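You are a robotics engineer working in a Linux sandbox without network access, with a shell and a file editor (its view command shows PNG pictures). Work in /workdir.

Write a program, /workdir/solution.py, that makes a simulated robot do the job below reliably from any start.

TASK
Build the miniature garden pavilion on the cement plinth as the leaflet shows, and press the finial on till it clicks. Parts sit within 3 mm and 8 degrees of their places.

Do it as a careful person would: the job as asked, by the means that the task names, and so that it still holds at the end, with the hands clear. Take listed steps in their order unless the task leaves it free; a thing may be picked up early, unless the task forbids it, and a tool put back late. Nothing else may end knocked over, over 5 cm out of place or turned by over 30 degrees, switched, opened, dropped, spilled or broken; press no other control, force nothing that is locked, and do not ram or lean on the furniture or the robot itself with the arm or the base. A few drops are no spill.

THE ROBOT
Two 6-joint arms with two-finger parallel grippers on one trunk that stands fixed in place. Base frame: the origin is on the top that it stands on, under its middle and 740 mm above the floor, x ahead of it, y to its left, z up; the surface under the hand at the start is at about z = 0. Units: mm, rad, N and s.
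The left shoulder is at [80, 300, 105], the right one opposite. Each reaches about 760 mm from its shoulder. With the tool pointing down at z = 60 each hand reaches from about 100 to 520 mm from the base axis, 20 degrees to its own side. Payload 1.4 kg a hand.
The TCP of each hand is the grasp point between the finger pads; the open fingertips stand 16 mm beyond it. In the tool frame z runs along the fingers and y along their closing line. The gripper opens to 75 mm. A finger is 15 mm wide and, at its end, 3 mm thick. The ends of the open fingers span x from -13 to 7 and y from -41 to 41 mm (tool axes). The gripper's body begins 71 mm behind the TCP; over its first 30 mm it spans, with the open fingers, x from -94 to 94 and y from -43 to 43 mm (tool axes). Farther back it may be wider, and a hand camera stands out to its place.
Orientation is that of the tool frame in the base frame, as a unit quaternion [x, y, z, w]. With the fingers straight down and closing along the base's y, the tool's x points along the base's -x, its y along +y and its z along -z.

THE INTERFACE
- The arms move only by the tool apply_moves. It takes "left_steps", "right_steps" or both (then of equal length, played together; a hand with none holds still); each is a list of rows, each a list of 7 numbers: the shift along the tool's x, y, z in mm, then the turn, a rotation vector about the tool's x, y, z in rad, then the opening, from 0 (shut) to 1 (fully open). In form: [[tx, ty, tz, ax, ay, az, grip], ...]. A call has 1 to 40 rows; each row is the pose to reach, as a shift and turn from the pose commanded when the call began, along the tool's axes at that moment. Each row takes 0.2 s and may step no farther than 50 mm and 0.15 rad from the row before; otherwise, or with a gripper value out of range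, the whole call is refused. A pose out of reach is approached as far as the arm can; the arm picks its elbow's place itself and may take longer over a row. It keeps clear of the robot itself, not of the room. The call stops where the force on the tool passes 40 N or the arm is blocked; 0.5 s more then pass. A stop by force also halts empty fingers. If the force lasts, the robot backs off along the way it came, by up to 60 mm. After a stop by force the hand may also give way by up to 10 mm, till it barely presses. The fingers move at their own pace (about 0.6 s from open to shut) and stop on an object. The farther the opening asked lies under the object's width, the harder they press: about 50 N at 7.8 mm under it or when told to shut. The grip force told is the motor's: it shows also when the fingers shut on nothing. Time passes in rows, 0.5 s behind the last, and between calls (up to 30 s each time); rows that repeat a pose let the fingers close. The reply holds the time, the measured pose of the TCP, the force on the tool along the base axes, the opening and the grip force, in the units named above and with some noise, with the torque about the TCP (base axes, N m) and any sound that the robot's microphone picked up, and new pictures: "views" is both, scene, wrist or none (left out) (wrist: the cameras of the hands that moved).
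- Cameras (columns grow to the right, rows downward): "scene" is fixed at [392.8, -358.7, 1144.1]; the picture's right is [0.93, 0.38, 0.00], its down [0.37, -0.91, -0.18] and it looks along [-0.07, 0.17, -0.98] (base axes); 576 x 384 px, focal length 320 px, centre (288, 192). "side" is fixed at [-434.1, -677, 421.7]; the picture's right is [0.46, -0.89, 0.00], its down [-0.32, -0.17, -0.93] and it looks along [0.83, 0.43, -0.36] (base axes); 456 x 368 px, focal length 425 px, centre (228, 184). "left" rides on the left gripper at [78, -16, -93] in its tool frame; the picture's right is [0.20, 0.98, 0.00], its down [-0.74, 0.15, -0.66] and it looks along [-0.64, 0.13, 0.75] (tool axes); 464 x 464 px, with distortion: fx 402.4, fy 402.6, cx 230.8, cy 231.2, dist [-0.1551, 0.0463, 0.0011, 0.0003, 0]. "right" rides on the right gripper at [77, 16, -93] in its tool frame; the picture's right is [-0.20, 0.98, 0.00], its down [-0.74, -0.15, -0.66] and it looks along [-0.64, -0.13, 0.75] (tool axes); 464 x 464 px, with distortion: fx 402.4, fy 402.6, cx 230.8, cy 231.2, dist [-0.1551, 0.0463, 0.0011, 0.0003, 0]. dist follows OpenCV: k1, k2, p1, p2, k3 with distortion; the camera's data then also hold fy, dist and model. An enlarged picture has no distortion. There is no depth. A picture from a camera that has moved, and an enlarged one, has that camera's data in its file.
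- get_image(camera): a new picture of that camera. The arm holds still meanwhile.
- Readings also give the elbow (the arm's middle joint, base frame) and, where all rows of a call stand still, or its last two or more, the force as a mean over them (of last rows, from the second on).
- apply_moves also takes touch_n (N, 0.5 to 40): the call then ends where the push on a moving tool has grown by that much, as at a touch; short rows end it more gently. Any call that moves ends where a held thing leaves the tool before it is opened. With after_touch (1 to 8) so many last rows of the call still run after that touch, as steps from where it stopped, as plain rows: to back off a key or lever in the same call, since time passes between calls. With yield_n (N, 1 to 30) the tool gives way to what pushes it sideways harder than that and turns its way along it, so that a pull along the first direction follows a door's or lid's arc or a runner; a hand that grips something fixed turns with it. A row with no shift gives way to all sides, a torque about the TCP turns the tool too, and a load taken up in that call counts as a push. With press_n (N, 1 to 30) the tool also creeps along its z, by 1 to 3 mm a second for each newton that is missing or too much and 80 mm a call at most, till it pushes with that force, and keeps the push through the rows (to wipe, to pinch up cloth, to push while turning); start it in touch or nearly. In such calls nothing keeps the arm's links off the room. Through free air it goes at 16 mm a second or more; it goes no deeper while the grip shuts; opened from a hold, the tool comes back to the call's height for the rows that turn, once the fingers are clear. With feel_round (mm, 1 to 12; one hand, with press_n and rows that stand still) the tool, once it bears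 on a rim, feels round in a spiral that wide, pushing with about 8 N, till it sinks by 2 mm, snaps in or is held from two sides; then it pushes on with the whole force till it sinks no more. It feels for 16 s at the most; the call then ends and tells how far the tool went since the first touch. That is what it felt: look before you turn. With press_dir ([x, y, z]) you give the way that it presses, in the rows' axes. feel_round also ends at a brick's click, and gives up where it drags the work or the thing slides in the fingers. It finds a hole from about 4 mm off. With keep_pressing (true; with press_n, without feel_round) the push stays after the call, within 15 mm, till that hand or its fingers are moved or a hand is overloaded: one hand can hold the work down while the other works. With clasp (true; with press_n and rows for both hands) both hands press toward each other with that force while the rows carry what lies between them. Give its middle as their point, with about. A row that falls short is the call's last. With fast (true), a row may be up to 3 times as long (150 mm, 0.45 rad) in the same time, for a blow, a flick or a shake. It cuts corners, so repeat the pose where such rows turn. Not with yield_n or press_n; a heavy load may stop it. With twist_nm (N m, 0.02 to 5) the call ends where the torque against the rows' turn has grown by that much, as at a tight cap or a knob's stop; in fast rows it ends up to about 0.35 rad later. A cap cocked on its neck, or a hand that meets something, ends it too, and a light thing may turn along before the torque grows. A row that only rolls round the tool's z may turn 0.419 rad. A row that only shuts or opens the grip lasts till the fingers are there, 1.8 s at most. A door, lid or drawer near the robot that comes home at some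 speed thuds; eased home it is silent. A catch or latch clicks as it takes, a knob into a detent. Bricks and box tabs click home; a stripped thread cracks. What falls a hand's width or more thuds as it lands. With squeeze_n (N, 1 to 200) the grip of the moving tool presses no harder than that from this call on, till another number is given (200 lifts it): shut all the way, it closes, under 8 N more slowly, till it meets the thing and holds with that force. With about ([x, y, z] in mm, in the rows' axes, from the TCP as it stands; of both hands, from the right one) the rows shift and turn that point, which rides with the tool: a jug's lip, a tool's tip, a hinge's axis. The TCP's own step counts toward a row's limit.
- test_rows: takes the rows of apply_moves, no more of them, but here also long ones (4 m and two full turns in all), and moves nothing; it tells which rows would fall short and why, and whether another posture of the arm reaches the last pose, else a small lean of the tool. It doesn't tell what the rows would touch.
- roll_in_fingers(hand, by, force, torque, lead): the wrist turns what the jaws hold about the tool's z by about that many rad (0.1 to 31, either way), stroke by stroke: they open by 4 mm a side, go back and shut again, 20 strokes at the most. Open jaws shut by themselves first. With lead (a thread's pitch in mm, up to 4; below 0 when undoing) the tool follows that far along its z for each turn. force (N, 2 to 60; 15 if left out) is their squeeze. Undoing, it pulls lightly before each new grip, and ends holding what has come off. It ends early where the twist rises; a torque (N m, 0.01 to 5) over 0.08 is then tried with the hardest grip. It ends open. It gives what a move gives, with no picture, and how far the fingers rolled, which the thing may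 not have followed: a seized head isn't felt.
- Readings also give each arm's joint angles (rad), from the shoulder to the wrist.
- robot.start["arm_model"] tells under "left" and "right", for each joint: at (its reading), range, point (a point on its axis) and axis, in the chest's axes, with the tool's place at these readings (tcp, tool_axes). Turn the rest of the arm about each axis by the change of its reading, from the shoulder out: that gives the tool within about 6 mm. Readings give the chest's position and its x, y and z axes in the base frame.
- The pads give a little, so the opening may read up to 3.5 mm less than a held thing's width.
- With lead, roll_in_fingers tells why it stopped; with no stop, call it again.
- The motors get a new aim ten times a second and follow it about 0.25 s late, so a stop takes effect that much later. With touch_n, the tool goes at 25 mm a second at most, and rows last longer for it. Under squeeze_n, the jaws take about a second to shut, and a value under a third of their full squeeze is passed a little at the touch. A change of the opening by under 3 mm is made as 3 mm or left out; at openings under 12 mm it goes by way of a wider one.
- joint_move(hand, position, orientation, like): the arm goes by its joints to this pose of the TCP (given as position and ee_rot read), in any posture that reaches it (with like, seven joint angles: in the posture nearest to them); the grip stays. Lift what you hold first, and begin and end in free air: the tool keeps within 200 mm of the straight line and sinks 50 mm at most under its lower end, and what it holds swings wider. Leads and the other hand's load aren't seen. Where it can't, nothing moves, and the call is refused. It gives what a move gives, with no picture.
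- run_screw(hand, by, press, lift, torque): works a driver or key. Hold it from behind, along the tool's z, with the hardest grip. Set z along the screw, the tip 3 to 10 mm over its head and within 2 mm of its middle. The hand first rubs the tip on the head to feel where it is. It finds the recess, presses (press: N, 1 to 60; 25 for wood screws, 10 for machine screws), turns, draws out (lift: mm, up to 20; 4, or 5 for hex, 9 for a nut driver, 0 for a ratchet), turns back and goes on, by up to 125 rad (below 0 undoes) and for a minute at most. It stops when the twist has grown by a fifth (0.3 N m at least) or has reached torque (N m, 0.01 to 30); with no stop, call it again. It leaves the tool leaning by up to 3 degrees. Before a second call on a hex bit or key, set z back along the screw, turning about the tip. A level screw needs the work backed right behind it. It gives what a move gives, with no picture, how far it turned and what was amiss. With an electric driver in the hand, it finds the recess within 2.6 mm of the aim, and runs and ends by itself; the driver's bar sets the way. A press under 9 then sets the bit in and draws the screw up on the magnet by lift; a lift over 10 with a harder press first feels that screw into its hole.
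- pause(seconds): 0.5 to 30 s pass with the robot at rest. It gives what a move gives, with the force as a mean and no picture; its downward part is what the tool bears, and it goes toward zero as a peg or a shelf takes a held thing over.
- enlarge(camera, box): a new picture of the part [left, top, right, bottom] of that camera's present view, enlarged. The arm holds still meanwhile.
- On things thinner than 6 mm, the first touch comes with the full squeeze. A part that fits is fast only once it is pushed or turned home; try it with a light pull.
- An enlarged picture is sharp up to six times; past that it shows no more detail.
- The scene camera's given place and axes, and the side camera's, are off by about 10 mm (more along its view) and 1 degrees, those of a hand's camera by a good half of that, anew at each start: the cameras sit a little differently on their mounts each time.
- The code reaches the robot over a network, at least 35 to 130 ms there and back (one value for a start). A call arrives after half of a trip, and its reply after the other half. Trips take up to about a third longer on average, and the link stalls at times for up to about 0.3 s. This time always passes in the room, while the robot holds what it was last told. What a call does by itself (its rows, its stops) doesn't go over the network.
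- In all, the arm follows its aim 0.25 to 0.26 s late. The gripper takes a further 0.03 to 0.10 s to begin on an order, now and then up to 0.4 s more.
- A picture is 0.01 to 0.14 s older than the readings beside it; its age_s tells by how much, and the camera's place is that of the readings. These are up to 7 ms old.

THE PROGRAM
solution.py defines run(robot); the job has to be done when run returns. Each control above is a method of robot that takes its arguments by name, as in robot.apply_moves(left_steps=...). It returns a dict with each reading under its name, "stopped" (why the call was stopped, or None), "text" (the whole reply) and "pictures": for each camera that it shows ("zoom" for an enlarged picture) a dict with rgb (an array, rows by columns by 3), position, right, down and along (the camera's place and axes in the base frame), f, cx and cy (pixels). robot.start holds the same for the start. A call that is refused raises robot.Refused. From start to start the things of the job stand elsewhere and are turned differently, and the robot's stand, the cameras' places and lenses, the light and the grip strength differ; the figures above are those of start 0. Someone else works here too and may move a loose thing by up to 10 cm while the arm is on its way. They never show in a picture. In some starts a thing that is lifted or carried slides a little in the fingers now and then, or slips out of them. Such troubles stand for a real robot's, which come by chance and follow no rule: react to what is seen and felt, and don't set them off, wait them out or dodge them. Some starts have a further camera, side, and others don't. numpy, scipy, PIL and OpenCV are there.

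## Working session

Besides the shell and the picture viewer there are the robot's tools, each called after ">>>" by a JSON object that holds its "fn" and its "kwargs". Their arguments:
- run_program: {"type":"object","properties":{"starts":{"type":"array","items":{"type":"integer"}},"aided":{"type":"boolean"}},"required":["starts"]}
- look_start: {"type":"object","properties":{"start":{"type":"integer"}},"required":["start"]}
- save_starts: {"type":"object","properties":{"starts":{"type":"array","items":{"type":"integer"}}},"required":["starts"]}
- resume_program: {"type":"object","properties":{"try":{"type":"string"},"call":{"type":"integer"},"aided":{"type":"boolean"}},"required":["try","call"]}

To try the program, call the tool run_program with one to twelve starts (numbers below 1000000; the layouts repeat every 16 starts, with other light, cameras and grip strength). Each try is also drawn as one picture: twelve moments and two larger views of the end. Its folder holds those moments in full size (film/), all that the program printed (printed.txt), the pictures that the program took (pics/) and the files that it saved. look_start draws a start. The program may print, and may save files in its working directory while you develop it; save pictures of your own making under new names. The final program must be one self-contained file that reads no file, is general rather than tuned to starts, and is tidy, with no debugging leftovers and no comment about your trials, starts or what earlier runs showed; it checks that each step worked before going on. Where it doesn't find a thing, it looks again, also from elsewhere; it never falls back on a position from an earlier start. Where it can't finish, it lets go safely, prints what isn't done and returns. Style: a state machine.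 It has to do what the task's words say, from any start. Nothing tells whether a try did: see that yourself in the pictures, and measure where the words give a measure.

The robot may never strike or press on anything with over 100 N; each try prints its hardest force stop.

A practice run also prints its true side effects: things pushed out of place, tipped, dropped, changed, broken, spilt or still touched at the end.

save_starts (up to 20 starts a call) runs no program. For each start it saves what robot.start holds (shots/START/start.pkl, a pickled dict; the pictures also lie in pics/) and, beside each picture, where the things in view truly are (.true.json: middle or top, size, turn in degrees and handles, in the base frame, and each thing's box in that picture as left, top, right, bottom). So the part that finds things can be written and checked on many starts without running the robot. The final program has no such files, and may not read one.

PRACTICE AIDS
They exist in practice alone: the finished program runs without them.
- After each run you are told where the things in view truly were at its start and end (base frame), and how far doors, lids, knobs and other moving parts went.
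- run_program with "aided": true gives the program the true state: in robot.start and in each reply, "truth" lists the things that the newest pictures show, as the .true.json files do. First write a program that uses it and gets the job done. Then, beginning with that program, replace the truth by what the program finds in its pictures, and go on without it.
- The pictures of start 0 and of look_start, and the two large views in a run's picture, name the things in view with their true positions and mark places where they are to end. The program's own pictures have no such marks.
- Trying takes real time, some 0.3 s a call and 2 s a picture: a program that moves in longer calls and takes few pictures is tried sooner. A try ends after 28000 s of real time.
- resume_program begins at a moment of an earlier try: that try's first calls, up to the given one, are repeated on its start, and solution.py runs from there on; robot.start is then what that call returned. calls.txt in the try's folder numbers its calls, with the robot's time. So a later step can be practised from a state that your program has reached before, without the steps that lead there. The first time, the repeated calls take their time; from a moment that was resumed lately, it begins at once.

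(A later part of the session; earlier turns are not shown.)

```bash
cd /workdir; cat src/40_chain.py src/45_arm.py
```

```text
# ----------------------------------------------------------------------------
# The arm's build: its joints, and the room that it and its gripper take up.
# ----------------------------------------------------------------------------

JOINTS = [0, 1, 3, 4, 5, 6]
SHOULDER, ELBOW = 1, 2
FULL_GAP = 75.0
PAD = np.array([0.0, 0.0, 12.0])


def tool_axes(heading, tilt):
    """Fingers down with the camera behind, then tilted forward, then turned to this heading."""
    return spin(Z, heading) @ spin(-Y, tilt) @ np.diag([-1.0, 1.0, -1.0])


class Chain:
    """One upright joint, three that swing in one plane and a wrist whose two axes meet."""

    def __init__(self, start, side):
        model = start["arm_model"][side]
        self.limits = np.array(model["range"])[JOINTS]
        self.limits[0] = np.clip(self.limits[0], -115 * DEG, 115 * DEG)
        self.points = np.array(model["point"])[JOINTS] + start["chest position"]
        self.axes = np.array([unit(a) for a in np.array(model["axis"])[JOINTS]])
        zero = self.links(-np.array(model["at"])[JOINTS])
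        tool = zero[5] @ pose(np.array(model["tool_axes"]).T, np.array(model["tcp"]) + start["chest position"])
        self.axes = np.array([T[:3, :3] @ a for T, a in zip(zero, self.axes)]).round()
        self.points = np.array([carry(T, p) for T, p in zip(zero, self.points)])
        self.points[:, 1] = self.points[0, 1]
        self.points[3:, 0], self.points[4:, 2] = self.points[3:6:2, 0].mean(), self.points[4:, 2].mean()
        self.tool = pose(tool[:3, :3].round(), tool[:3, 3])
        self.base, self.wrist = self.points[0], carry(inverse(self.tool), self.points[5])
        forearm = self.points[3] - self.points[2]
        self.crook = np.arctan2(forearm[0], forearm[2])

    def links(self, q):
        """How each link has moved from where it is with all joints at zero."""
        moved = [np.eye(4)]
        for k, (axis, point) in enumerate(zip(self.axes, self.points)):
            R = spin(axis, q[..., k])
            moved.append(moved[-1] @ pose(R, point - R @ point))
        return np.stack(moved[1:], -3)

    def forward(self, q):
        return self.links(q)[..., 5, :, :] @ self.tool

    def jacobian(self, q, point=None):
        """The shift and turn of the TCP, or of another point, for each joint and along the base's axes."""
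        links = self.links(q)
        axes = np.einsum("kij,kj->ki", links[:, :3, :3], self.axes)
        points = np.einsum("kij,kj->ki", links[:, :3, :3], self.points) + links[:, :3, 3]
        point = (links[5] @ self.tool)[:3, 3] if point is None else point
        return np.vstack([np.cross(axes, point - points).T, axes.T])

    def weight(self, q):
        """About what torque the arm's own weight puts on each joint, in N m."""
        links, P = self.links(q), self.points
        masses = [(1, (P[1] + P[2]) / 2, 1.3), (2, (P[2] + P[3]) / 2, 1.1), (3, P[4], 0.45), (4, P[5], 0.4), (5, carry(self.tool, -90 * Z), 0.7)]
        return sum(-0.00981 * kg * self.jacobian(q, carry(links[k], point))[2] * (np.arange(6) <= k) for k, point, kg in masses)

    def solve(self, T):
        """The joint angles for each pose, limits aside; NaN where it is too far."""
        wrist = T[..., :3, :3] @ self.wrist + T[..., :3, 3] - self.base
        bearing, side = np.arctan2(wrist[..., 1], wrist[..., 0]), self.axes[4, 0]
        M = spin(Z, -bearing) @ T[..., :3, :3] @ self.tool[:3, :3].T
        pitch = np.arctan2(side * M[..., 0, 1], side * M[..., 2, 1])
        upper, fore, last = np.linalg.norm(np.diff(self.points[1:5], axis=0), axis=1)
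        shoulder = self.points[1] - self.base
        out = np.hypot(wrist[..., 0], wrist[..., 1]) - shoulder[0] - last * np.sin(pitch)
        up = wrist[..., 2] - shoulder[2] - last * np.cos(pitch)
        cosine = (out ** 2 + up ** 2 - upper ** 2 - fore ** 2) / (2 * upper * fore)
        bend = np.arccos(np.where(np.abs(cosine) < 1, cosine, np.nan))
        lean = np.arctan2(out, up) - np.arctan2(fore * np.sin(bend), upper + fore * np.cos(bend))
        return np.stack([bearing * self.axes[0, 2], lean, bend - self.crook, wrapped(pitch - lean - bend + self.crook),
                         np.arccos(np.clip(M[..., 1, 1], -1, 1)),
                         np.arctan2(side * M[..., 1, 0], -side * M[..., 1, 2])], -1)

    def outreach(self, q):
        """How far the wrist stands out from the upright joint's axis; near that axis the arm would swing wildly."""
        lengths = np.linalg.norm(np.diff(self.points[1:5], axis=0), axis=1)
        leans = np.cumsum(q[..., 1:4], -1) + [0, self.crook, 0]
        return self.points[1, 0] - self.base[0] + np.sin(leans) @ lengths

    def strain(self, q):
        """What a posture costs: little in the middle of the joints' ranges, infinity at their ends."""
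        room = np.minimum(q - self.limits[:, 0], self.limits[:, 1] - q) / DEG
        room[..., ELBOW] = np.minimum(room[..., ELBOW], (q[..., ELBOW] + self.crook) / DEG / 2 - 4)
        room[..., 4] = room[..., 4] / 3 - 2
        room = np.nan_to_num(room, nan=-1)
        return np.where(room.min(-1) > 3, (12 / np.maximum(room, 3) ** 1.3).sum(-1), np.inf)

    def bones(self, q):
        """Points along the links, from the shoulder to the gripper's motor; the links are 45 mm thick around them."""
        links, P = self.links(q), self.points
        motor = carry(self.tool, self.wrist + Z * 50)
        spans = [(1, P[1], P[2], 7), (2, P[2] - 50 * X, P[3], 8), (3, P[3], P[4] - 30 * X, 3), (5, P[5], motor, 2)]
        return np.concatenate([carry(links[..., k, :, :], np.linspace(a, b, n)) for k, a, b, n in spans], -2)


FINGER_FRONT = np.array([(6.3, 0.0, 16), (6.5, 0.8, -11), (6.4, 2.9, -46), (6.4, 3.6, -58)])
FINGER_OUTSIDE = np.array([(6.3, 2.9, 16), (6.5, 7.5, -11), (6.4, 21.9, -46), (6.4, 27, -58)])
FINGER_BACK = np.array([(-4.2, 0, 16), (-17.2, 0.1, 2.5), (-52.6, 2.5, -36), (-94, 3.6, -52)])


@lru_cache(maxsize=None)
def gripper_shape(opening):
    """The fingers, with the edges that the hand's own camera sees, and the body behind them."""
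    shape = Shape().filler(rectangle(106, max(90, opening + 56), -41, 0), -101, -56)
    for side in -1, 1:
        front, outside, back = [(line + Y * opening / 2) * [1, side, 1] for line in (FINGER_FRONT, FINGER_OUTSIDE, FINGER_BACK)]
        shape.stroke(np.vstack([outside[2::-1], front[:3]])).stroke(np.vstack([front[:1], back[:3]]))
        for k in range(3):
            shape.solid(front[k:k + 2], outside[k:k + 2], back[k:k + 2], back[k:k + 2] + 3 * side * Y)
    return shape


@lru_cache(maxsize=None)
def gripper_cloud(opening, camera_side):
    """Points on the gripper and its camera, and for each the least of Room.MARGINS that it has to keep."""
    def along(line, step):
        return np.vstack([np.linspace(a, b, int(length(b - a) / step) + 2) for a, b in zip(line, line[1:])])

    def box(low, high, counts):
        grid = np.stack(np.meshgrid(*map(np.linspace, low, high, counts)), -1).reshape(-1, 3)
        return grid[((grid == low) | (grid == high)).any(1)]

    thick = FINGER_BACK + [[0, 3, 0], [0, 5, 0], [0, 14, 0], [0, 22, 0]]
    lines = [FINGER_FRONT, FINGER_OUTSIDE, FINGER_BACK, thick, (FINGER_FRONT + FINGER_BACK) / 2, (FINGER_OUTSIDE + thick) / 2]
    finger = np.vstack([along(line, 7) for line in lines]) + Y * opening / 2
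    body = box((-94, -45, -101), (12, 45, -62), (6, 5, 2))
    camera = np.vstack([carry(pose(spin(Y, -41 * DEG), (88, 0, -106)), box((-17, -17, -17), (17, 17, 17), (3, 3, 3))),
                        along(np.array([(0, 0, -115), (70, 0, -115)]), 18)])
    points = np.vstack([finger, finger * [1, -1, 1], body, camera + Y * 16 * camera_side])
    return points, (np.arange(len(points)) >= 2 * len(finger)).astype(int)


# ----------------------------------------------------------------------------
# Driving an arm whose joints are soft, stick, and stand off their readings.
# ----------------------------------------------------------------------------

class Trouble(Exception):
    """A step did not go as it should."""


class Joints(Frame):
    """The tool's pose as the joints give it. What is learnt is how far each joint stands from its reading:
    by a fixed angle, by its give under load, and by its backlash."""
    USUAL = np.array([[0, 0, 0, 0, 0, 0], [0, 0.04, 0.04, 0.4, 0.4, 0.4], [-0.12, -0.06, -0.06, -0.06, -0.06, -0.06]]) * DEG
    DOUBT = np.array([[1, 1.5, 1.5, 2, 2, 2], [0, 0.05, 0.05, 0.25, 0.25, 0.25], [0.12, 0.08, 0.08, 0.1, 0.1, 0.1]]) * DEG

    def __init__(self, belief, parent, chain):
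        super().__init__(belief, parent, np.eye(4), np.diag(self.DOUBT.ravel() ** 2))
        self.chain, self.terms = chain, self.USUAL
        self.read(*np.zeros((3, 6)))

    def read(self, q, drive, push):
        """drive: which way each motor pulls, from -1 to 1; push: its torque beyond weight and friction, in N m."""
        self.q, self.push, self.causes = q, push, np.array([np.ones(6), self.chain.weight(q) - push, drive])
        self.change(np.zeros(self.terms.size))

    def change(self, by):
        self.terms = self.terms + by.reshape(self.terms.shape)
        self.offsets = (self.terms * self.causes).sum(0)
        self.local = self.chain.forward(self.q + self.offsets)

    def own_rates(self):
        J = adjoint(pose(self.local[:3, :3].T)) @ self.chain.jacobian(self.q + self.offsets)
        return np.hstack([J * cause for cause in self.causes])


class Arm:
    HOME = np.array([0, -56, 140, -52, 90, 0]) * DEG
    FRICTION = np.array([0.35, 0.85, 1.2, 0.8, 0.7, 0.5]) * DEG
    STIFFNESS = np.array([100, 85, 85, 15, 15, 15]) * 1000.0
    SLACK = spread(0.5, 0.12)

    def __init__(self, robot, belief, side, sounds):
        self.robot, self.side, self.camera_side = robot, side, 1 if side == "right" else -1
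        self.chain = Chain(robot.start, side)
        about_base = adjoint(pose(p=self.chain.base))
        self.stand = Frame(belief, None, np.eye(4), about_base @ spread((1, 1, 2), (0.9, 0.9, 0.3)) @ about_base.T)
        self.joints = Joints(belief, self.stand, self.chain)
        self.hand = Frame(belief, self.joints, np.eye(4), spread(2, 0.5))
        self.tool = Frame(belief, self.hand, np.eye(4), self.SLACK)
        self.aim, self.opening, self.held = np.array(robot.start[side + "_joint angles"])[JOINTS], FULL_GAP, None
        self.skew, self.sounds = np.zeros(3), sounds
        self.note(robot.start)
        self.forget_lag()
        self.told_mount = inverse(self.chain.forward(self.q)) @ told_pose(robot.start["pictures"][side])
        self.camera = Frame(belief, self.tool, self.told_mount, spread((2.5, 3.5, 7), 0.3))

    @property
    def q(self):
        return self.joints.q

    def read(self, T):
        """Takes a new reading of the tool's pose; what was known of its slack fades as the joints move."""
        q = self.chain.solve(T)
        lag = self.aim - q
        push = np.sign(lag) * np.maximum(np.abs(lag) - 1.4 * self.FRICTION, 0) * self.STIFFNESS / 1000
        moved = np.abs(q - self.q).max() / DEG + 10 * np.abs(push - self.joints.push).max()
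        self.tool.fade(np.exp(-moved / 50 - 0.15 * min(moved, 1)), self.SLACK)
        self.joints.read(q, np.clip(lag / self.FRICTION, -1, 1), push)

    def listen(self, reply):
        self.sounds += re.findall("snap|click|pop", str(reply.get("heard")))

    def note(self, reply):
        self.reply, self.gap = reply, reply[self.side + "_finger_gap"]
        self.listen(reply)
        by_joints = self.chain.forward(np.array(reply[self.side + "_joint angles"])[JOINTS])[:3, :3]
        told = Rotation.from_quat(reply[self.side + "_ee_rot"]).as_matrix()
        self.read(pose(nearest_rotation(by_joints + told), reply[self.side + "_position"] + self.skew))

    def solve(self, T):
        """The joint readings at which the tool truly has the pose T."""
        return self.chain.solve(inverse(self.stand.T) @ T @ inverse(self.hand.local @ self.tool.local)) - self.joints.offsets

    def tool_at(self, q):
        return self.stand.T @ self.chain.forward(q + self.joints.offsets) @ (self.hand.local @ self.tool.local)

    def bones(self, q):
        return carry(self.stand.T, self.chain.bones(q + self.joints.offsets))

    def balls(self, q):
        """Points that fill the arm and its hand, to within 45 mm."""
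        hand = np.array([(x, y, z) for x, z in ((0, -10), (-60, -65), (0, -75)) for y in (-40, 40)] + [(75, 0, -100)])
        return np.concatenate([self.bones(q), carry(self.tool_at(q), hand)], -2)

    def covers(self):
        """(shape, pose) of the hand and the arm, as they hide things from the other hand's camera."""
        return [(gripper_shape(round(self.gap)), self.tool.T), (Balls(np.vstack([self.bones(self.q), self.camera.T[:3, 3]]), 40), np.eye(4))]

    def picture(self, point=None, radius=np.inf):
        """A view from the hand's camera, of a ball or of all that it sees; enlarging takes the distortion out.
        The camera's place tells the tool's pose best, and skew keeps the other readings in line with it."""
        seen = Z if point is None else carry(inverse(self.camera.T), point)
        reply = self.robot.enlarge(camera=self.side, box=box_around(self.robot.start["pictures"][self.side], seen, radius))
        self.listen(reply)
        picture = reply["pictures"]["zoom"]
        T = told_pose(picture) @ inverse(self.told_mount)
        self.skew = self.skew + 0.7 * np.clip((T - self.chain.forward(self.q))[:3, 3], -3, 3)
        self.read(T)
        return View(picture, self.camera)

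    def play(self, aims):
        """Sends joint aims, one a row; returns why the robot stopped, or None."""
        aims = np.vstack([self.aim, aims])
        tools, rows = self.chain.forward(aims), []
        for k in range(1, len(aims)):
            step = gap(tools[k - 1], tools[k])
            rows += list(np.linspace(aims[k - 1], aims[k], int(max(length(step[:3]) / 45, length(step[3:]) / 0.135)) + 2)[1:])
        for first in range(0, len(rows), 40):
            batch, origin = np.array(rows[first:first + 40]), self.chain.forward(self.aim)
            steps = [[*gap(origin, T).tolist(), self.opening / FULL_GAP] for T in self.chain.forward(batch)]
            reply = self.robot.apply_moves(**{self.side + "_steps": steps})
            self.aim = np.array(reply[self.side + "_joint angles"])[JOINTS] if reply["stopped"] else batch[-1]
            self.note(reply)
            if reply["stopped"]:
                return reply["stopped"]

    def play_through(self, aims):
        stopped = self.play(aims)
        if stopped:
            raise Trouble(f"the {self.side} arm was stopped: {stopped}")

    def move(self, path, pace=40.0, rest=2):
        """Follows a joint path at pace mm a row, aiming ahead of each joint by as much as it is known to lag."""
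        path = np.vstack([self.q, path])
        steps = np.maximum(np.linalg.norm(np.diff(self.chain.forward(path)[:, :3, 3], axis=0), axis=1),
                           np.abs(np.diff(path, axis=0)).max(1) * 400)
        marks = np.r_[0, np.cumsum(steps + 1e-6)]
        at = np.linspace(0, marks[-1], int(marks[-1] / pace) + 2)
        path = np.stack([np.interp(at, marks, joint) for joint in path.T], 1)
        aims, ways, run = [], np.zeros(6), np.zeros(6)
        for before, q in zip(path, path[1:]):
            now = np.where(np.abs(q - before) > 0.04 * DEG, np.sign(q - before), ways)
            ways, run = now, np.where(now == ways, run, 0) + np.abs(q - before)
            aims.append(q + (self.lag[1] * (1 + ways) + self.lag[-1] * (1 - ways)) / 2)
        self.play_through(aims + aims[-1:] * rest)
        for way, lag in self.lag.items() if rest else ():
            moved = (ways == way) & (run > 0.6 * DEG)
            lag += 0.4 * moved * np.clip(self.aim - self.q - lag, -0.8 * DEG, 0.8 * DEG)

    def run_up(self, goal):
        """Comes to a posture with all joints from the same side each time, so that their lag repeats and is learnt."""
        J = self.chain.jacobian(goal)[:3]
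        backs = np.array([(a, -1.3, b, c, d, 1) for a in (-0.7, 0.7) for b in (-1, 1) for c in (-1, 1) for d in (-1, 1)]) * DEG
        shifts = backs @ J.T
        back = backs[(np.linalg.norm(shifts[:, :2], axis=1) + 3 * np.maximum(7 - shifts[:, 2], 0)).argmin()]
        self.move([goal + back], 6, 0)
        aim = goal + np.where(back < 0, self.lag[1], self.lag[-1])
        self.play_through(aim + back * np.array([[0.75], [0.5], [0.25], [0], [0], [0], [0], [0]]))
        for lag in self.lag.values():
            lag += 0.4 * np.clip(goal - self.q, -0.8 * DEG, 0.8 * DEG)

    def jump(self, q):
        """Goes to a posture by the robot's own means, which also sets its aim for certain."""
        T = self.chain.forward(q)
        self.note(self.robot.joint_move(hand=self.side, position=T[:3, 3].tolist(), like=np.insert(q, 2, 0).tolist(),
                                        orientation=Rotation.from_matrix(T[:3, :3]).as_quat().tolist()))
        self.aim = q

    def anchor(self):
        """In free air: sets the robot's aim anew if it may have come apart from the one that is kept here."""
        if (np.abs(self.aim - self.q) > self.FRICTION + 2.2 * DEG).any():
            self.jump(self.q)
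            self.forget_lag()

    def forget_lag(self):
        self.lag = {1: self.FRICTION.copy(), -1: -self.FRICTION}

    def lean(self, point, force):
        """How far the aim has to lie beyond the joints for the tool to put this force on a point."""
        return force @ self.chain.jacobian(self.q + self.joints.offsets, point)[:3] / self.STIFFNESS

    def strive(self, goal):
        """One step toward a posture against a load: the aim moves on by most of what is missing."""
        return self.play(self.aim + 0.8 * (goal - self.q) * np.array([[1 / 3], [2 / 3], [1], [1]]))

    def relax(self):
        """Eases the aim back to where the arm is, so that it neither pushes nor moves when the fingers open."""
        for _ in range(8):
            beyond = (np.abs(self.aim - self.q) - self.FRICTION).max() / DEG
            if beyond < 1.5 or self.play(np.linspace(self.aim, (self.aim + self.q) / 2, int(beyond) + 2)[1:]):
                break
        self.play(np.linspace(self.aim, self.q + (self.lag[1] + self.lag[-1]) / 2, 3)[1:])

    def grip(self, opening):
        self.opening = opening
        self.play([self.aim] * 3)
```

```bash
cd /workdir; cat src/50_room.py src/70_plan.py
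```

```text
# ----------------------------------------------------------------------------
# Planning: a height map of what stands on the table, and ways that keep clear of it.
# ----------------------------------------------------------------------------

class Room:
    """bodies: (shape, pose) pairs; bounds: the part of the room that the arms keep to; spheres: the other arm,
    which they keep apart from."""
    CELL, ORIGIN, SIZE = 2.0, np.array([-400.0, -1000.0]), (660, 1000)
    MARGINS = np.array([2, 6, 12, 20, 32, 46, 52, 60, 70])
    FLOOR, LINK = -1.0, 5
    COSTS = np.array([np.inf, 3.0, 1.0, 0.25, 0.0])

    def __init__(self, bodies, bounds, spheres, apart):
        self.spheres, self.apart = spheres, apart
        self.top = np.full(self.SIZE, 900.0, np.float32)
        low, high = self.cells(np.array(bounds))
        self.top[low[0]:high[0], low[1]:high[1]] = self.FLOOR
        for shape, T in bodies:
            for corners, faces in zip(shape.solids, shape.faces):
                self.paint(carry(T, corners), faces @ inverse(T))
        maps, grown, steps = [], self.top, 0
        for margin in self.MARGINS:
            while steps * self.CELL < margin:
                grown = cv2.dilate(grown, cv2.getStructuringElement((cv2.MORPH_RECT, cv2.MORPH_CROSS, cv2.MORPH_CROSS)[steps % 3], (3, 3)))
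                steps += 1
            maps.append(grown + (0.75 * margin - 0.5))
        self.maps = np.array(maps, np.float32)

    def cells(self, points):
        return np.clip(((points[..., :2] - self.ORIGIN) / self.CELL + 0.5).astype(int), 0, np.array(self.SIZE) - 1)

    def paint(self, corners, faces):
        low, high = self.cells(corners.min(0)), self.cells(corners.max(0)) + 1
        grid = np.stack(np.mgrid[low[0]:high[0], low[1]:high[1]], -1) * self.CELL + self.ORIGIN
        slope = np.where(np.abs(faces[:, 2]) < 1e-3, 1e-3, faces[:, 2])
        z = -(grid @ faces[:, :2].T + faces[:, 3] - 0.05) / slope
        top, bottom = z[..., slope > 0].min(-1), z[..., slope < 0].max(-1)
        patch = self.top[low[0]:high[0], low[1]:high[1]]
        np.maximum(patch, np.where(top >= bottom, top, self.FLOOR), out=patch)

    def freedom(self, points, grades):
        """For each set of points: 0 if one is closer than its margin, up to 4 if all keep three margins more."""
        cells = self.cells(points)
        cells = cells[..., 0] * self.SIZE[1] + cells[..., 1] + grades * self.top.size
        return sum((points[..., 2] > self.maps.take(cells + k * self.top.size)).all(-1).astype(int) for k in range(4))

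    def headroom(self, points):
        """How far points could sink before one meets something; below 0 if they stick in something."""
        return (points[:, 2] - self.maps[0][tuple(self.cells(points).T)]).min()

    def cost(self, arm, q, opening, load=None):
        """What each posture costs for coming near things, the other arm or the arm itself."""
        points, grades = gripper_cloud(round(opening), arm.camera_side)
        if load is not None:
            points, grades = np.vstack([points, load]), np.r_[grades, np.zeros(len(load), int)]
        points, bones = carry(arm.tool_at(q), points), arm.bones(q)
        freedom = np.minimum(self.freedom(points, grades), self.freedom(bones[..., 3:, :], self.LINK))
        coarse = np.concatenate([points[..., 5::12, :], points[..., grades > 0, :][..., -32::3, :]], -2)
        own = np.linalg.norm(coarse[..., None, :] - bones[..., None, :9, :], axis=-1).min((-1, -2)) - 50
        other = np.linalg.norm(np.concatenate([coarse, bones], -2)[..., None, :] - self.spheres, axis=-1).min((-1, -2)) - self.apart
        clearance = np.min([own, other, arm.chain.outreach(q) - 40], 0)
        return self.COSTS[np.minimum(freedom, np.clip(clearance // 8 + 1, 0, 4).astype(int))]


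def rising(arm, tools, straight):
    """Joint paths away from tool poses: straight up, then by the shoulder alone, which is always in reach."""
    column = arm.solve(shifted(tools[..., None, :, :], Z * np.linspace(0, straight, int(straight / 14) + 2)[:, None]))
    lever = np.linalg.norm(tools[..., :2, 3] - arm.chain.base[:2], axis=-1)
    swing = np.array([10, 22, 36, 52]) / np.maximum(lever[..., None], 250)
    return np.concatenate([column, column[..., -1:, :] - swing[..., None] * np.eye(6)[SHOULDER]], -2)


def approach_costs(arm, room, tools, straight, opening):
    """What it costs to bring the tool down to each of these poses, and away again."""
    paths = rising(arm, tools, straight)
    costs = arm.chain.strain(paths).max(-1)
    for pick in slice(0, 1), slice(1, None):
        open_ = np.isfinite(costs)
        if open_.any():
            costs[open_] += room.cost(arm, paths[open_][:, pick], opening).mean(-1)
    return costs


def route(arm, room, goal, load=None):
    """A joint path through free air from where the arm is to goal, or None."""
    def through(*stops):
        stops = [arm.q, *stops, goal]
        legs = [np.linspace(a, b, int(np.abs(b - a).max() / (1.6 * DEG)) + 2)[1:] for a, b in zip(stops, stops[1:])]
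        path = np.vstack(legs)
        costs = room.cost(arm, path, arm.opening, load)
        leaving = np.logical_and.accumulate(~np.isfinite(costs)) & (np.arange(len(path)) < 4)
        return np.where(leaving, 10, costs).sum() + 0.03 * len(path), path

    def raised(q, degrees):
        return np.clip(q - np.eye(6)[SHOULDER] * degrees * DEG, *(arm.chain.limits + [0.08, -0.08]).T)

    tries = [through()]
    for first, last in (5, 5), (12, 12), (22, 22), (35, 35), (10, 35), (35, 10), (55, 55):
        if min(cost for cost, _ in tries) > 0.03 * len(tries[0][1]) + 1.2:
            tries.append(through(raised(arm.q, first), raised(goal, last)))
    random = np.random.default_rng(0)
    if not np.isfinite(min(cost for cost, _ in tries)):
        tries.append(through(raised(arm.q, 10), np.r_[arm.q[0], arm.HOME[1:]], np.r_[goal[0], arm.HOME[1:]], raised(goal, 10)))
    for _ in range(60):
        if not np.isfinite(min(cost for cost, _ in tries)):
            middle = raised((arm.q + goal + arm.HOME) / 3 + random.normal(size=6) * 0.4, 0)
            tries.append(through(raised(arm.q, random.uniform(0, 30)), middle, raised(goal, random.uniform(0, 30))))
    cost, path = min(tries, key=lambda each: each[0])
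    return path if np.isfinite(cost) else None


def viewpoints(arm, room, point, nearest, farthest, count, aslant=False):
    """Postures, as unlike each other as may be, in which the hand's camera looks at a point from well clear of things.
    aslant: more from the side than from above, and with the point anywhere in the middle half of the picture."""
    random, mount, n = np.random.default_rng(int(arm.reply["t"])), arm.camera.local, 900 if aslant else 300
    bearing = np.arctan2(*(point - arm.chain.base)[1::-1])
    R = tool_axes(bearing + random.uniform(-1, 1, n) * (95 if aslant else 60) * DEG, random.uniform(-10 if aslant else -25, 42, n) * DEG)
    seen = np.c_[random.uniform(-0.25, 0.25, (n, 2)) * aslant, np.ones(n)] * random.uniform(nearest, farthest, (n, 1))
    tools = pose(R, point - (R @ carry(mount, seen)[..., None])[..., 0])
    costs = approach_costs(arm, room, shifted(tools, -Z * 40), 0, FULL_GAP) + arm.chain.strain(arm.solve(tools))
    postures = arm.solve(tools[np.argsort(costs)[:min(np.isfinite(costs).sum(), 8 * count)]])
    chosen = list(postures[:1])
    while 0 < len(chosen) < min(count, len(postures)):
        chosen.append(postures[np.linalg.norm(postures[:, None] - chosen, axis=2).min(1).argmax()])
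    return chosen


class Grasp:
    """A pinch at (x, y, z) across a width, with the hand's heading and tilt in degrees, on a part that
    stands upright or lies in one of its other ways. T: the tool's pose in the part's frame."""

    def __init__(self, kind, tilt, x, y, z, heading, width, cost, lying=0):
        R = tool_axes(heading * DEG, tilt * DEG)
        self.T = (inverse(kind.rests[lying]) if lying else np.eye(4)) @ pose(R, np.array([x, y, z]) - R @ PAD)
        self.tilt, self.width, self.cost = tilt, width, cost + (min(abs(tilt - 12), 60) / 40) ** 2 + 3 * (tilt < -40)


@lru_cache(maxsize=None)
def grasps_of(kind):
    return np.array([Grasp(kind, tilt, *hold) for hold in kind.holds for tilt in range(-120, 121, 10)])


BULB_GRASPS = np.array([Grasp(FINIAL, tilt, 0, 0, 18.5, 0, 13, 0) for tilt in range(0, 71, 10)])


def grasp_costs(arm, room, kind, T, grasps, straight, play):
    """For each of these grasps on a part at T: the cost of its best way in, and the tool's pose for that."""
    tools = kind.equals(T) @ np.array([grasp.T for grasp in grasps]).reshape(-1, 1, 4, 4)
    widths, costs = np.array([grasp.width for grasp in grasps]), np.full(tools.shape[:2], np.inf)
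    for width in set(widths):
        some = (widths == width)[:, None] & (tools[..., 2, 2] < 0.3) & (np.abs(tools[..., 2, 1]) < 0.4)
        costs[some] = approach_costs(arm, room, tools[some], straight, min(width + play, FULL_GAP))
    return costs.min(1), tools[np.arange(len(tools)), costs.argmin(1)]


# ----------------------------------------------------------------------------
# Choosing the hand and the grasp that take a part to its place.
# ----------------------------------------------------------------------------

PICK_PLAY, PUT_PLAY = 22, 11


class Errand:
    """One pick and one put. pick: the tool's pose in the part's frame; put: the part's pose at the end.
    place: None for a stop on the table top. drop: how far the part is left to slide down by itself."""

    def __init__(self, cost, arm, part, grasp, pick, put, place=None, drop=0.0):
        self.cost, self.arm, self.part, self.grasp, self.place, self.drop = cost, arm, part, grasp, place, drop
        self.pick, self.put, self.attempts = inverse(part.T) @ pick, put @ inverse(grasp.T), 0


def pick_costs(world, arm, part):
    """For each grasp: what it costs to take the part by it, and the tool's pose for that."""
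    grasps = grasps_of(part.kind)
    if world.held(part):
        costs = np.where((grasps == nearest_grasp(part)) & (arm.held is part), 4.0, np.inf)
        return costs, np.array([part.T @ grasp.T for grasp in grasps])
    costs, tools = grasp_costs(arm, world.room(arm), part.kind, part.T, grasps, part.sunk + 4, PICK_PLAY)
    return costs + [grasp.cost for grasp in grasps], tools


def nearest_grasp(part):
    """The grasp that is most like the way in which a held part sits in the fingers."""
    pads = pose(p=PAD)
    return min(grasps_of(part.kind), key=lambda grasp: length(gap(pads, part.local @ grasp.T @ pads) * [1, 1, 1, 40, 40, 40]))


def put_costs(world, arm, place, built=()):
    """For each grasp: what it costs to put a part in this place, the tool's pose there and the drop that is left."""
    options = []
    for drop in (0, 15, 30, 45, 60) if place.depth > 50 else (0, 4) if place.depth > 10 else (0,):
        T = shifted(world.seat(place), Z * drop)
        room = world.room(arm, extra=[(place.kind.shape, T)] + [(other.kind.shape, world.seat(other)) for other in built])
        costs, tools = grasp_costs(arm, room, place.kind, T, grasps_of(place.kind), place.depth + 5 - drop, PUT_PLAY)
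        options.append((costs + drop / 20 + 0.3 * (drop > 0), tools, np.full(len(costs), drop)))
    best = np.argmin([costs for costs, _, _ in options], 0)
    return [np.array(each)[best, np.arange(len(best))] for each in zip(*options)]


def hardest_first(world, places):
    """The place that would be hardest to reach once the others are filled."""
    def cost(place):
        others = [other for other in places if other is not place]
        return min(np.min(put_costs(world, arm, place, others)[0] + [grasp.cost for grasp in grasps_of(place.kind)]) for arm in world.arms)

    return max(places, key=cost) if len(places) > 1 else places[0]


def dislike(arm, grasps, shunned):
    """What each grasp costs for being like those that have failed."""
    return np.array([sum(3 / (1 + abs(grasp.tilt - other.tilt) / 10) for hand, other in shunned if hand is arm) for grasp in grasps])


def plan_press(world, place, finial, shunned):
    """The best errand that takes the finial on its pin by the bulb, where the fingers can't slide down it."""
    errands = []
    for arm in world.arms:
        costs, tools = grasp_costs(arm, world.room(arm), FINIAL, finial.T, BULB_GRASPS, 4, PICK_PLAY)
        costs += dislike(arm, BULB_GRASPS, shunned) + [grasp.cost for grasp in BULB_GRASPS]
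        errands += [Errand(cost, arm, finial, grasp, tool, tool, place) for cost, grasp, tool in zip(costs, BULB_GRASPS, tools)]
    return cheapest(errands)


def cheapest(errands):
    return min((errand for errand in errands if np.isfinite(errand.cost)), key=lambda errand: errand.cost, default=None)


def plan(world, place, parts, shunned):
    """The best errand that brings one of these parts to the place, or at least nearer to it; None if there is none."""
    grasps = grasps_of(place.kind)
    puts = {arm: put_costs(world, arm, place) for arm in world.arms}
    picks = {(arm, part): pick_costs(world, arm, part) for arm in world.arms for part in parts}
    errands = []
    for (arm, part), (costs, tools) in picks.items():
        costs += dislike(arm, grasps, shunned) * (2 if world.held(part) else 1)
        k = np.argmin(costs + puts[arm][0])
        errands.append(Errand(costs[k] + puts[arm][0][k], arm, part, grasps[k], tools[k], puts[arm][1][k], place, puts[arm][2][k]))
    best = min(errands, key=lambda errand: errand.cost)
    part = min(parts, key=lambda part: min(picks[arm, part][0].min() for arm in world.arms))
    if best.cost > 13:
        errands += stopovers(world, part, {arm: picks[arm, part] for arm in world.arms}, puts)
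    return cheapest(errands) or (plan_set_down(world, part) if world.held(part) else None)


def plan_set_down(world, part):
    """The best errand that gets a held part onto the top, in whatever way."""
    return cheapest(stopovers(world, part, {arm: pick_costs(world, arm, part) for arm in world.arms}, {}))


def stopovers(world, part, picks, puts):
    """Errands that set a part down on the top where it can be taken anew, by either hand, as puts need it."""
    kind, grasps, random = part.kind, grasps_of(part.kind), np.random.default_rng(0)
    rooms = {arm: world.room(arm, without=[part]) for arm in world.arms}
    ring = at_height(np.vstack([circle(kind.shape.radius * k + 15) for k in (0, 0.5, 1)]), 6)

    def best_grasp(T, costs, play):
        options = []
        for arm in world.arms:
            some = [k for k in np.argsort(costs[arm])[:12] if np.isfinite(costs[arm][k])]
            there, tools = grasp_costs(arm, rooms[arm], kind, T, grasps[some], 4, play)
            options += [(costs[arm][k] + cost, arm, k, tool) for k, cost, tool in zip(some, there, tools)]
        return min(options, key=lambda option: option[0], default=(np.inf,))

    errands, onward_costs = [], {arm: puts[arm][0] + [grasp.cost for grasp in grasps] for arm in puts}
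    for spot in random.uniform(*(world.top() + [[130], [-130]]), (500, 2)):
        lying = random.integers(len(kind.rests)) * (lean_of(part.T) > 0.5 or kind is FINIAL or not puts)
        T = flat_pose(*spot, 0, random.uniform(0, 2 * np.pi)) @ kind.rests[lying]
        if len(errands) < 25 and rooms[world.arms[0]].freedom(ring + [*spot, 0], 0):
            onward = best_grasp(T, onward_costs, PICK_PLAY)[0] if puts else 0
            cost, *way = best_grasp(T, {arm: picks[arm][0] for arm in world.arms}, PUT_PLAY) if np.isfinite(onward) else (np.inf,)
            if np.isfinite(cost):
                arm, k, tool = way
                errands.append(Errand(cost + onward + 2 + 2 * (lying > 0) + 8 * (kind in (SCREEN, RAILING)), arm, part, grasps[k], picks[arm][1][k], tool))
    return errands
```

```bash
cd /workdir; sed -n 1,300p src/80_job.py
```

```text
# ----------------------------------------------------------------------------
# The job, as a state machine: each state is a method that returns the next one.
# ----------------------------------------------------------------------------

class Lost(Trouble):
    """A thing is not where it was believed to be."""


class Job:
    MOST_TRIES = 14
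    HOVER, PLUNGE = 3.0, 5.0
    DEPTH_STEPS = 0, -2, 4, -5.5, 7
    DIP = np.eye(6)[SHOULDER]

    def __init__(self, robot):
        self.robot, self.world = robot, World(robot)
        self.place = self.errand = self.watcher = self.origin = self.stand = None
        self.calibrated, self.shunned, self.tries, self.plinth_set = [], [], 0, False

    def run(self):
        state = self.fold_arms
        while state:
            try:
                state = state()
            except (Trouble, self.robot.Refused) as trouble:
                print(f"{state.__name__}: {trouble}")
                self.tries += 1
                state = self.recover if self.tries < self.MOST_TRIES + 6 else self.report

    # -- moves and looks that the states share --------------------------------

    def load(self, arm):
        """Points on what an arm holds, in its tool's frame."""
        return arm.held and carry(arm.held.local, np.vstack([arm.held.shape.corners[::3], arm.held.shape.skin[::4]]))

    def go(self, arm, goal):
        """Takes an arm, with what it holds, through free air to a posture."""
        path = route(arm, self.world.room(arm, now=True), goal, self.load(arm)) if np.isfinite(goal).all() else None
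        if path is None:
            raise Trouble(f"there is no free way for the {arm.side} arm")
        arm.move(path)
        arm.anchor()

    def send_home(self, arm):
        if np.abs(arm.q - arm.HOME).max() > 4 * DEG:
            self.go(arm, arm.HOME)

    def make_way_for(self, arm):
        self.watcher = None
        self.send_home(self.world.other(arm))

    def fold_away(self):
        """Sends both arms home, the one that only watched first."""
        for arm in sorted(self.world.arms, key=lambda arm: arm is not self.watcher):
            self.send_home(arm)
        self.watcher = None

    def rise(self, arm, straight):
        path = rising(arm, arm.tool.T, straight)
        path = path[np.isfinite(path).all(1)]
        arm.move(path if len(path) else [arm.q - np.eye(6)[SHOULDER] * 8 * DEG], 9, 0)

    def look(self, arm, *things, **ball):
        """Takes a picture and checks these things in it, after what they stand in. Returns what it says of the last."""
        world = self.world
        self.view = arm.picture(**ball)
        supports = [support for support in (world.rack, world.plinth) if any(thing.parent is support for thing in things)]
        self.seen = {thing: world.observe(thing, self.view) for thing in dict.fromkeys(supports + list(things))}
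        return self.seen[things[-1]]

    def open_places(self):
        filled = [part.place for part in self.world.parts]
        return next((left for step in LEAFLET_STEPS if (left := [place for place in step if place not in filled])), [])

    # -- finding things ---------------------------------------------------------

    def fold_arms(self):
        for arm in self.world.arms:
            arm.move([arm.q - np.eye(6)[SHOULDER] * 50 * DEG, arm.HOME])
            arm.jump(arm.HOME)
        self.world.overview = View(self.robot.get_image(camera="scene")["pictures"]["scene"], self.world.scene)
        return self.survey

    def survey(self):
        """Looks over the table with the scene camera, with the arms out of its way in one posture after another."""
        world, self.errand = self.world, None
        grid = level_grid(*(world.top() + [[100, 30], [-50, -30]]), 25, 20).reshape(-1, 3)
        unseen = np.ones(len(grid))
        self.fold_away()
        for _ in range(4):
            hidden = np.zeros(len(grid), bool)
            for arm in world.arms:
                hidden |= self.stand_aside(arm, grid, unseen)
            unseen *= np.where(hidden, 1, 0.05)
            world.overview = world.scene_view()
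            world.review(world.overview)
            if world.find_missing(world.overview):
                return self.choose
        return self.sweep

    def stand_aside(self, arm, grid, weights):
        """Moves an arm to where it hides least of the weighted grid from the scene camera; returns what it hides."""
        postures = arm.HOME + np.random.default_rng(0).uniform([-90, -15, -50, -20, 0, 0], [90, 50, 25, 110, 0, 0], (400, 6)) * DEG
        balls = arm.balls(postures)
        fit = (balls[:, 7:, 2] > 250).all(1) & (balls[:, 15:, 2] > 370).all(1) & (balls[..., 1] * -arm.camera_side > 130).all(1)
        fit &= np.isfinite(arm.chain.strain(postures)) & (self.world.room(arm, now=True).cost(arm, postures, FULL_GAP, self.load(arm)) == 0)
        options = [(Balls(each, 60).hides(grid, self.world.scene.T[:3, 3]), q) for each, q in zip(balls[fit], postures[fit])]
        hidden, q = min(options, key=lambda option: option[0] @ weights, default=(weights < 0, arm.HOME))
        self.go(arm, q)
        return hidden

    def sweep(self):
        """Looks over the table with the hands' cameras for what the scene camera did not show."""
        world = self.world
        for point in level_grid(*(world.top() + [[200, 130], [0, 0]]), 210, 0).reshape(-1, 3):
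            arm = min(world.arms, key=lambda arm: length(point - arm.chain.base))
            self.make_way_for(arm)
            for q in viewpoints(arm, world.room(arm), point, 380, 450, 1):
                self.go(arm, q)
                if world.find_missing(arm.picture()):
                    return self.choose
        print("Not found:", ", ".join(thing.kind.name for thing in world.things if not thing.known))
        self.tries += 3
        return self.choose

    def calibrate(self):
        """Learns how the errand's arm stands off its readings, by looking at large things from several sides."""
        arm, world = self.errand.arm, self.world
        self.make_way_for(arm)
        marks = sorted((thing for thing in world.things[1:5] if thing.known), key=lambda thing: length(thing.middle - arm.chain.base))
        for mark, count, opening in (marks[0], 4, FULL_GAP), (marks[1], 3, 40):
            arm.grip(opening)
            for q in viewpoints(arm, world.room(arm), mark.middle, 250, 350, count):
                self.go(arm, q)
                view = arm.picture()
                world.observe_fingers(arm, view)
                for thing in [mark] + [other for other in marks if other is not mark]:
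                    world.observe(thing, view)
        if np.sqrt(np.trace(arm.tool.covariance(marks[0])[:3, :3])) > 4:
            raise Lost(f"the {arm.side} camera does not find the {marks[0].kind.name}")
        self.calibrated.append(arm)
        return self.choose

    # -- setting the plinth ---------------------------------------------------------

    def judge_plinth(self):
        """Plans the next pull, as long as the plinth stands where a panel could not be put in."""
        world, here = self.world, self.world.plinth.T @ PLINTH_MIDDLE
        if self.tries < self.MOST_TRIES - 5 and panel_costs(world, [here])[0] > (14 if self.origin is None else 10.5):
            if self.origin is None:
                self.origin, self.stand = here, better_stand(world)
            self.errand = plan_pull(world, self.origin, self.stand)
        if self.errand is None:
            self.plinth_set, self.tries = True, 0
            return self.choose
        return self.hook if self.errand.arm in self.calibrated else self.calibrate

    def hook(self):
        """Brings the shut fingers over a socket of the plinth."""
        arm, plinth, pick = self.errand.arm, self.errand.part, self.errand.pick
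        self.make_way_for(arm)
        arm.grip(0)
        self.go(arm, rising(arm, plinth.T @ pick, 4)[-1])
        if self.look(arm, plinth) is False:
            raise Lost("the plinth is not where it was")
        arm.move(rising(arm, plinth.T @ pick, 4)[::-1], 8, 3)
        self.line_up()
        return self.pull

    def pull(self):
        """Dips the fingertips into the socket and draws the plinth along."""
        arm, plinth, way = self.errand.arm, self.errand.part, self.errand.way
        arm.move(arm.solve(shifted(plinth.T @ self.errand.pick, -Z * np.array([[4], [7], [10]]))), 3, 3)
        start, far = arm.tool.T, length(way) + PULL_PLAY
        for along in np.minimum(np.arange(6, far + 24, 6), far):
            if arm.strive(arm.solve(shifted(start, unit(way) * along))):
                break
        arm.relax()
        middle = dragged(plinth.T @ PLINTH_MIDDLE, self.errand.socket, way)[-1]
        self.world.lay(plinth, middle @ inverse(PLINTH_MIDDLE), 3 + length(way) / 5, 2 + length(way) / 10)
        self.rise(arm, 12)
        if not self.look(arm, plinth):
            raise Lost("the plinth is not where it was drawn to")
        return self.choose

    # -- taking a part ----------------------------------------------------------------

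    def choose(self):
        """Plans the next errand."""
        world, places = self.world, self.open_places()
        self.errand, self.tries = None, self.tries + 1
        if not places or self.tries > self.MOST_TRIES:
            return self.put_away
        parts = [part for part in world.parts if part.kind in [place.kind for place in places] and part.known and not part.place]
        if not (parts and world.plinth.known and world.loaded):
            return self.survey
        if places[0].kind is POST and not self.plinth_set:
            return self.judge_plinth
        if self.place not in places:
            self.place, self.shunned = hardest_first(world, places), []
        parts = [part for part in parts if part.kind is self.place.kind]
        parts = [part for part in parts if world.held(part)] or [part for part in parts if part.parent is world.plinth] or parts
        if not parts:
            return self.survey
        if self.place.kind is FINIAL and world.sits(parts[0], self.place):
            self.errand = plan_press(world, self.place, parts[0], self.shunned)
        else:
            self.errand = plan(world, self.place, parts, self.shunned)
        if self.errand is None:
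            raise Trouble(f"neither hand can bring the {self.place.kind.name} to its place")
        if self.errand.arm.held:
            return self.bring if self.errand.place else self.set_down
        return self.pick if self.errand.arm in self.calibrated else self.calibrate

    def pick(self):
        """Brings the open hand over the part and makes sure that it is still there."""
        errand, world = self.errand, self.world
        arm, part = errand.arm, errand.part
        self.make_way_for(arm)
        arm.grip(min(errand.grasp.width + PICK_PLAY, FULL_GAP))
        planned = part.T
        self.go(arm, rising(arm, planned @ errand.pick, part.sunk + 4)[-1])
        seen = self.look(arm, part)
        if part.parent is None and (not seen or part.kind in (STEP, FINIAL)):
            seen = world.find(part, self.view, [min(part.kind.rests, key=lambda rest: abs(lean_of(rest) - lean_of(planned)))])
        if not seen:
            if self.seen.get(part.parent) is not False:
                world.lose(part)
            raise Lost(f"the {part.kind.name} is not where it was")
        found = nearest_equal(part.kind, part.T, planned)
        errand.pick = inverse(part.T) @ found @ errand.pick
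        moved = gap(planned @ errand.grasp.T, found @ errand.grasp.T)
        return self.choose if length(moved[:3]) > 12 or length(moved[3:]) > 12 * DEG else self.reach

    def pad_offset(self):
        """How far the pads stand from where they are to pinch the part."""
        errand = self.errand
        return gap(errand.part.T @ errand.pick @ pose(p=PAD), errand.arm.tool.T @ pose(p=PAD))

    def line_up(self):
        """Looks and corrects till the fingers stand where they are to."""
        arm, part = self.errand.arm, self.errand.part
        for attempt in range(8):
            if self.look(arm, part) is False:
                raise Lost(f"the {part.kind.name} is not at the fingers")
            if (np.abs(self.pad_offset()) < np.r_[1.2, 1.4, 1.2, np.ones(3) * DEG] * (1 + attempt / 6)).all():
                return
            arm.run_up(arm.solve(part.T @ self.errand.pick))
        raise Trouble(f"the fingers do not come to the {part.kind.name}")

    def reach(self):
        """Lowers the open fingers around the part."""
        arm, part, pick = self.errand.arm, self.errand.part, self.errand.pick
        arm.move(rising(arm, part.T @ pick, part.sunk + 4)[:-4:-1], 10)
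        if self.look(arm, part) is False:
            raise Lost(f"the {part.kind.name} is not under the fingers")
        arm.move(rising(arm, shifted(part.T @ pick, Z), part.sunk + 4)[-4::-1], 7, 4)
        self.line_up()
        return self.grasp

    def grasp(self):
        """Shuts the fingers, and lifts the part if they have met it."""
        arm, part, grasp = self.errand.arm, self.errand.part, self.errand.grasp
        arm.relax()
        arm.grip(0)
        if not grasp.width - 3.5 < arm.gap < grasp.width + 2:
            raise Trouble(f"the fingers shut to {arm.gap:.1f} mm on the {part.kind.name}")
        if part.parent is not None:
            part.parent.loosen(on_top(part.parent.T, 1.5, 1, 0.01))
        local = inverse(nudge(grasp.T @ pose(p=PAD), self.pad_offset() * [1, 0, 1, 0, 1, 0]) @ pose(p=-PAD))
        part.reset(arm.tool, local, about_pads(local, spread((1.0, 0.25, 0.8), (0.5, 0.8, 0.5))))
        arm.held, part.fallen, part.astray = part, (), False
        if grasp in BULB_GRASPS:
            return self.press
        self.rise(arm, part.sunk + 4)
        self.check_hold()
        return self.bring if self.errand.place else self.set_down

    def check_hold(self, *others):
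        """Makes sure that the hand still holds its part, and sees how it sits in the fingers and against the others."""
        arm, part = self.errand.arm, self.errand.part
        if arm.gap < self.errand.grasp.width / 2:
            raise Lost(f"the {part.kind.name} is no longer in the fingers")
        self.look(arm, *others, part)

    def let_go(self, straight):
        arm = self.errand.arm
        arm.relax()
        arm.held.hang_on(None)
        arm.held = None
        arm.grip(min(self.errand.grasp.width + PUT_PLAY, FULL_GAP))
        self.rise(arm, straight)

    def set_down(self):
        """Sets the part on the table top, to be taken anew."""
        arm, part, target = self.errand.arm, self.errand.part, self.errand.put
        self.go(arm, rising(arm, target @ inverse(part.local), 4)[-1])
        self.check_hold()
```

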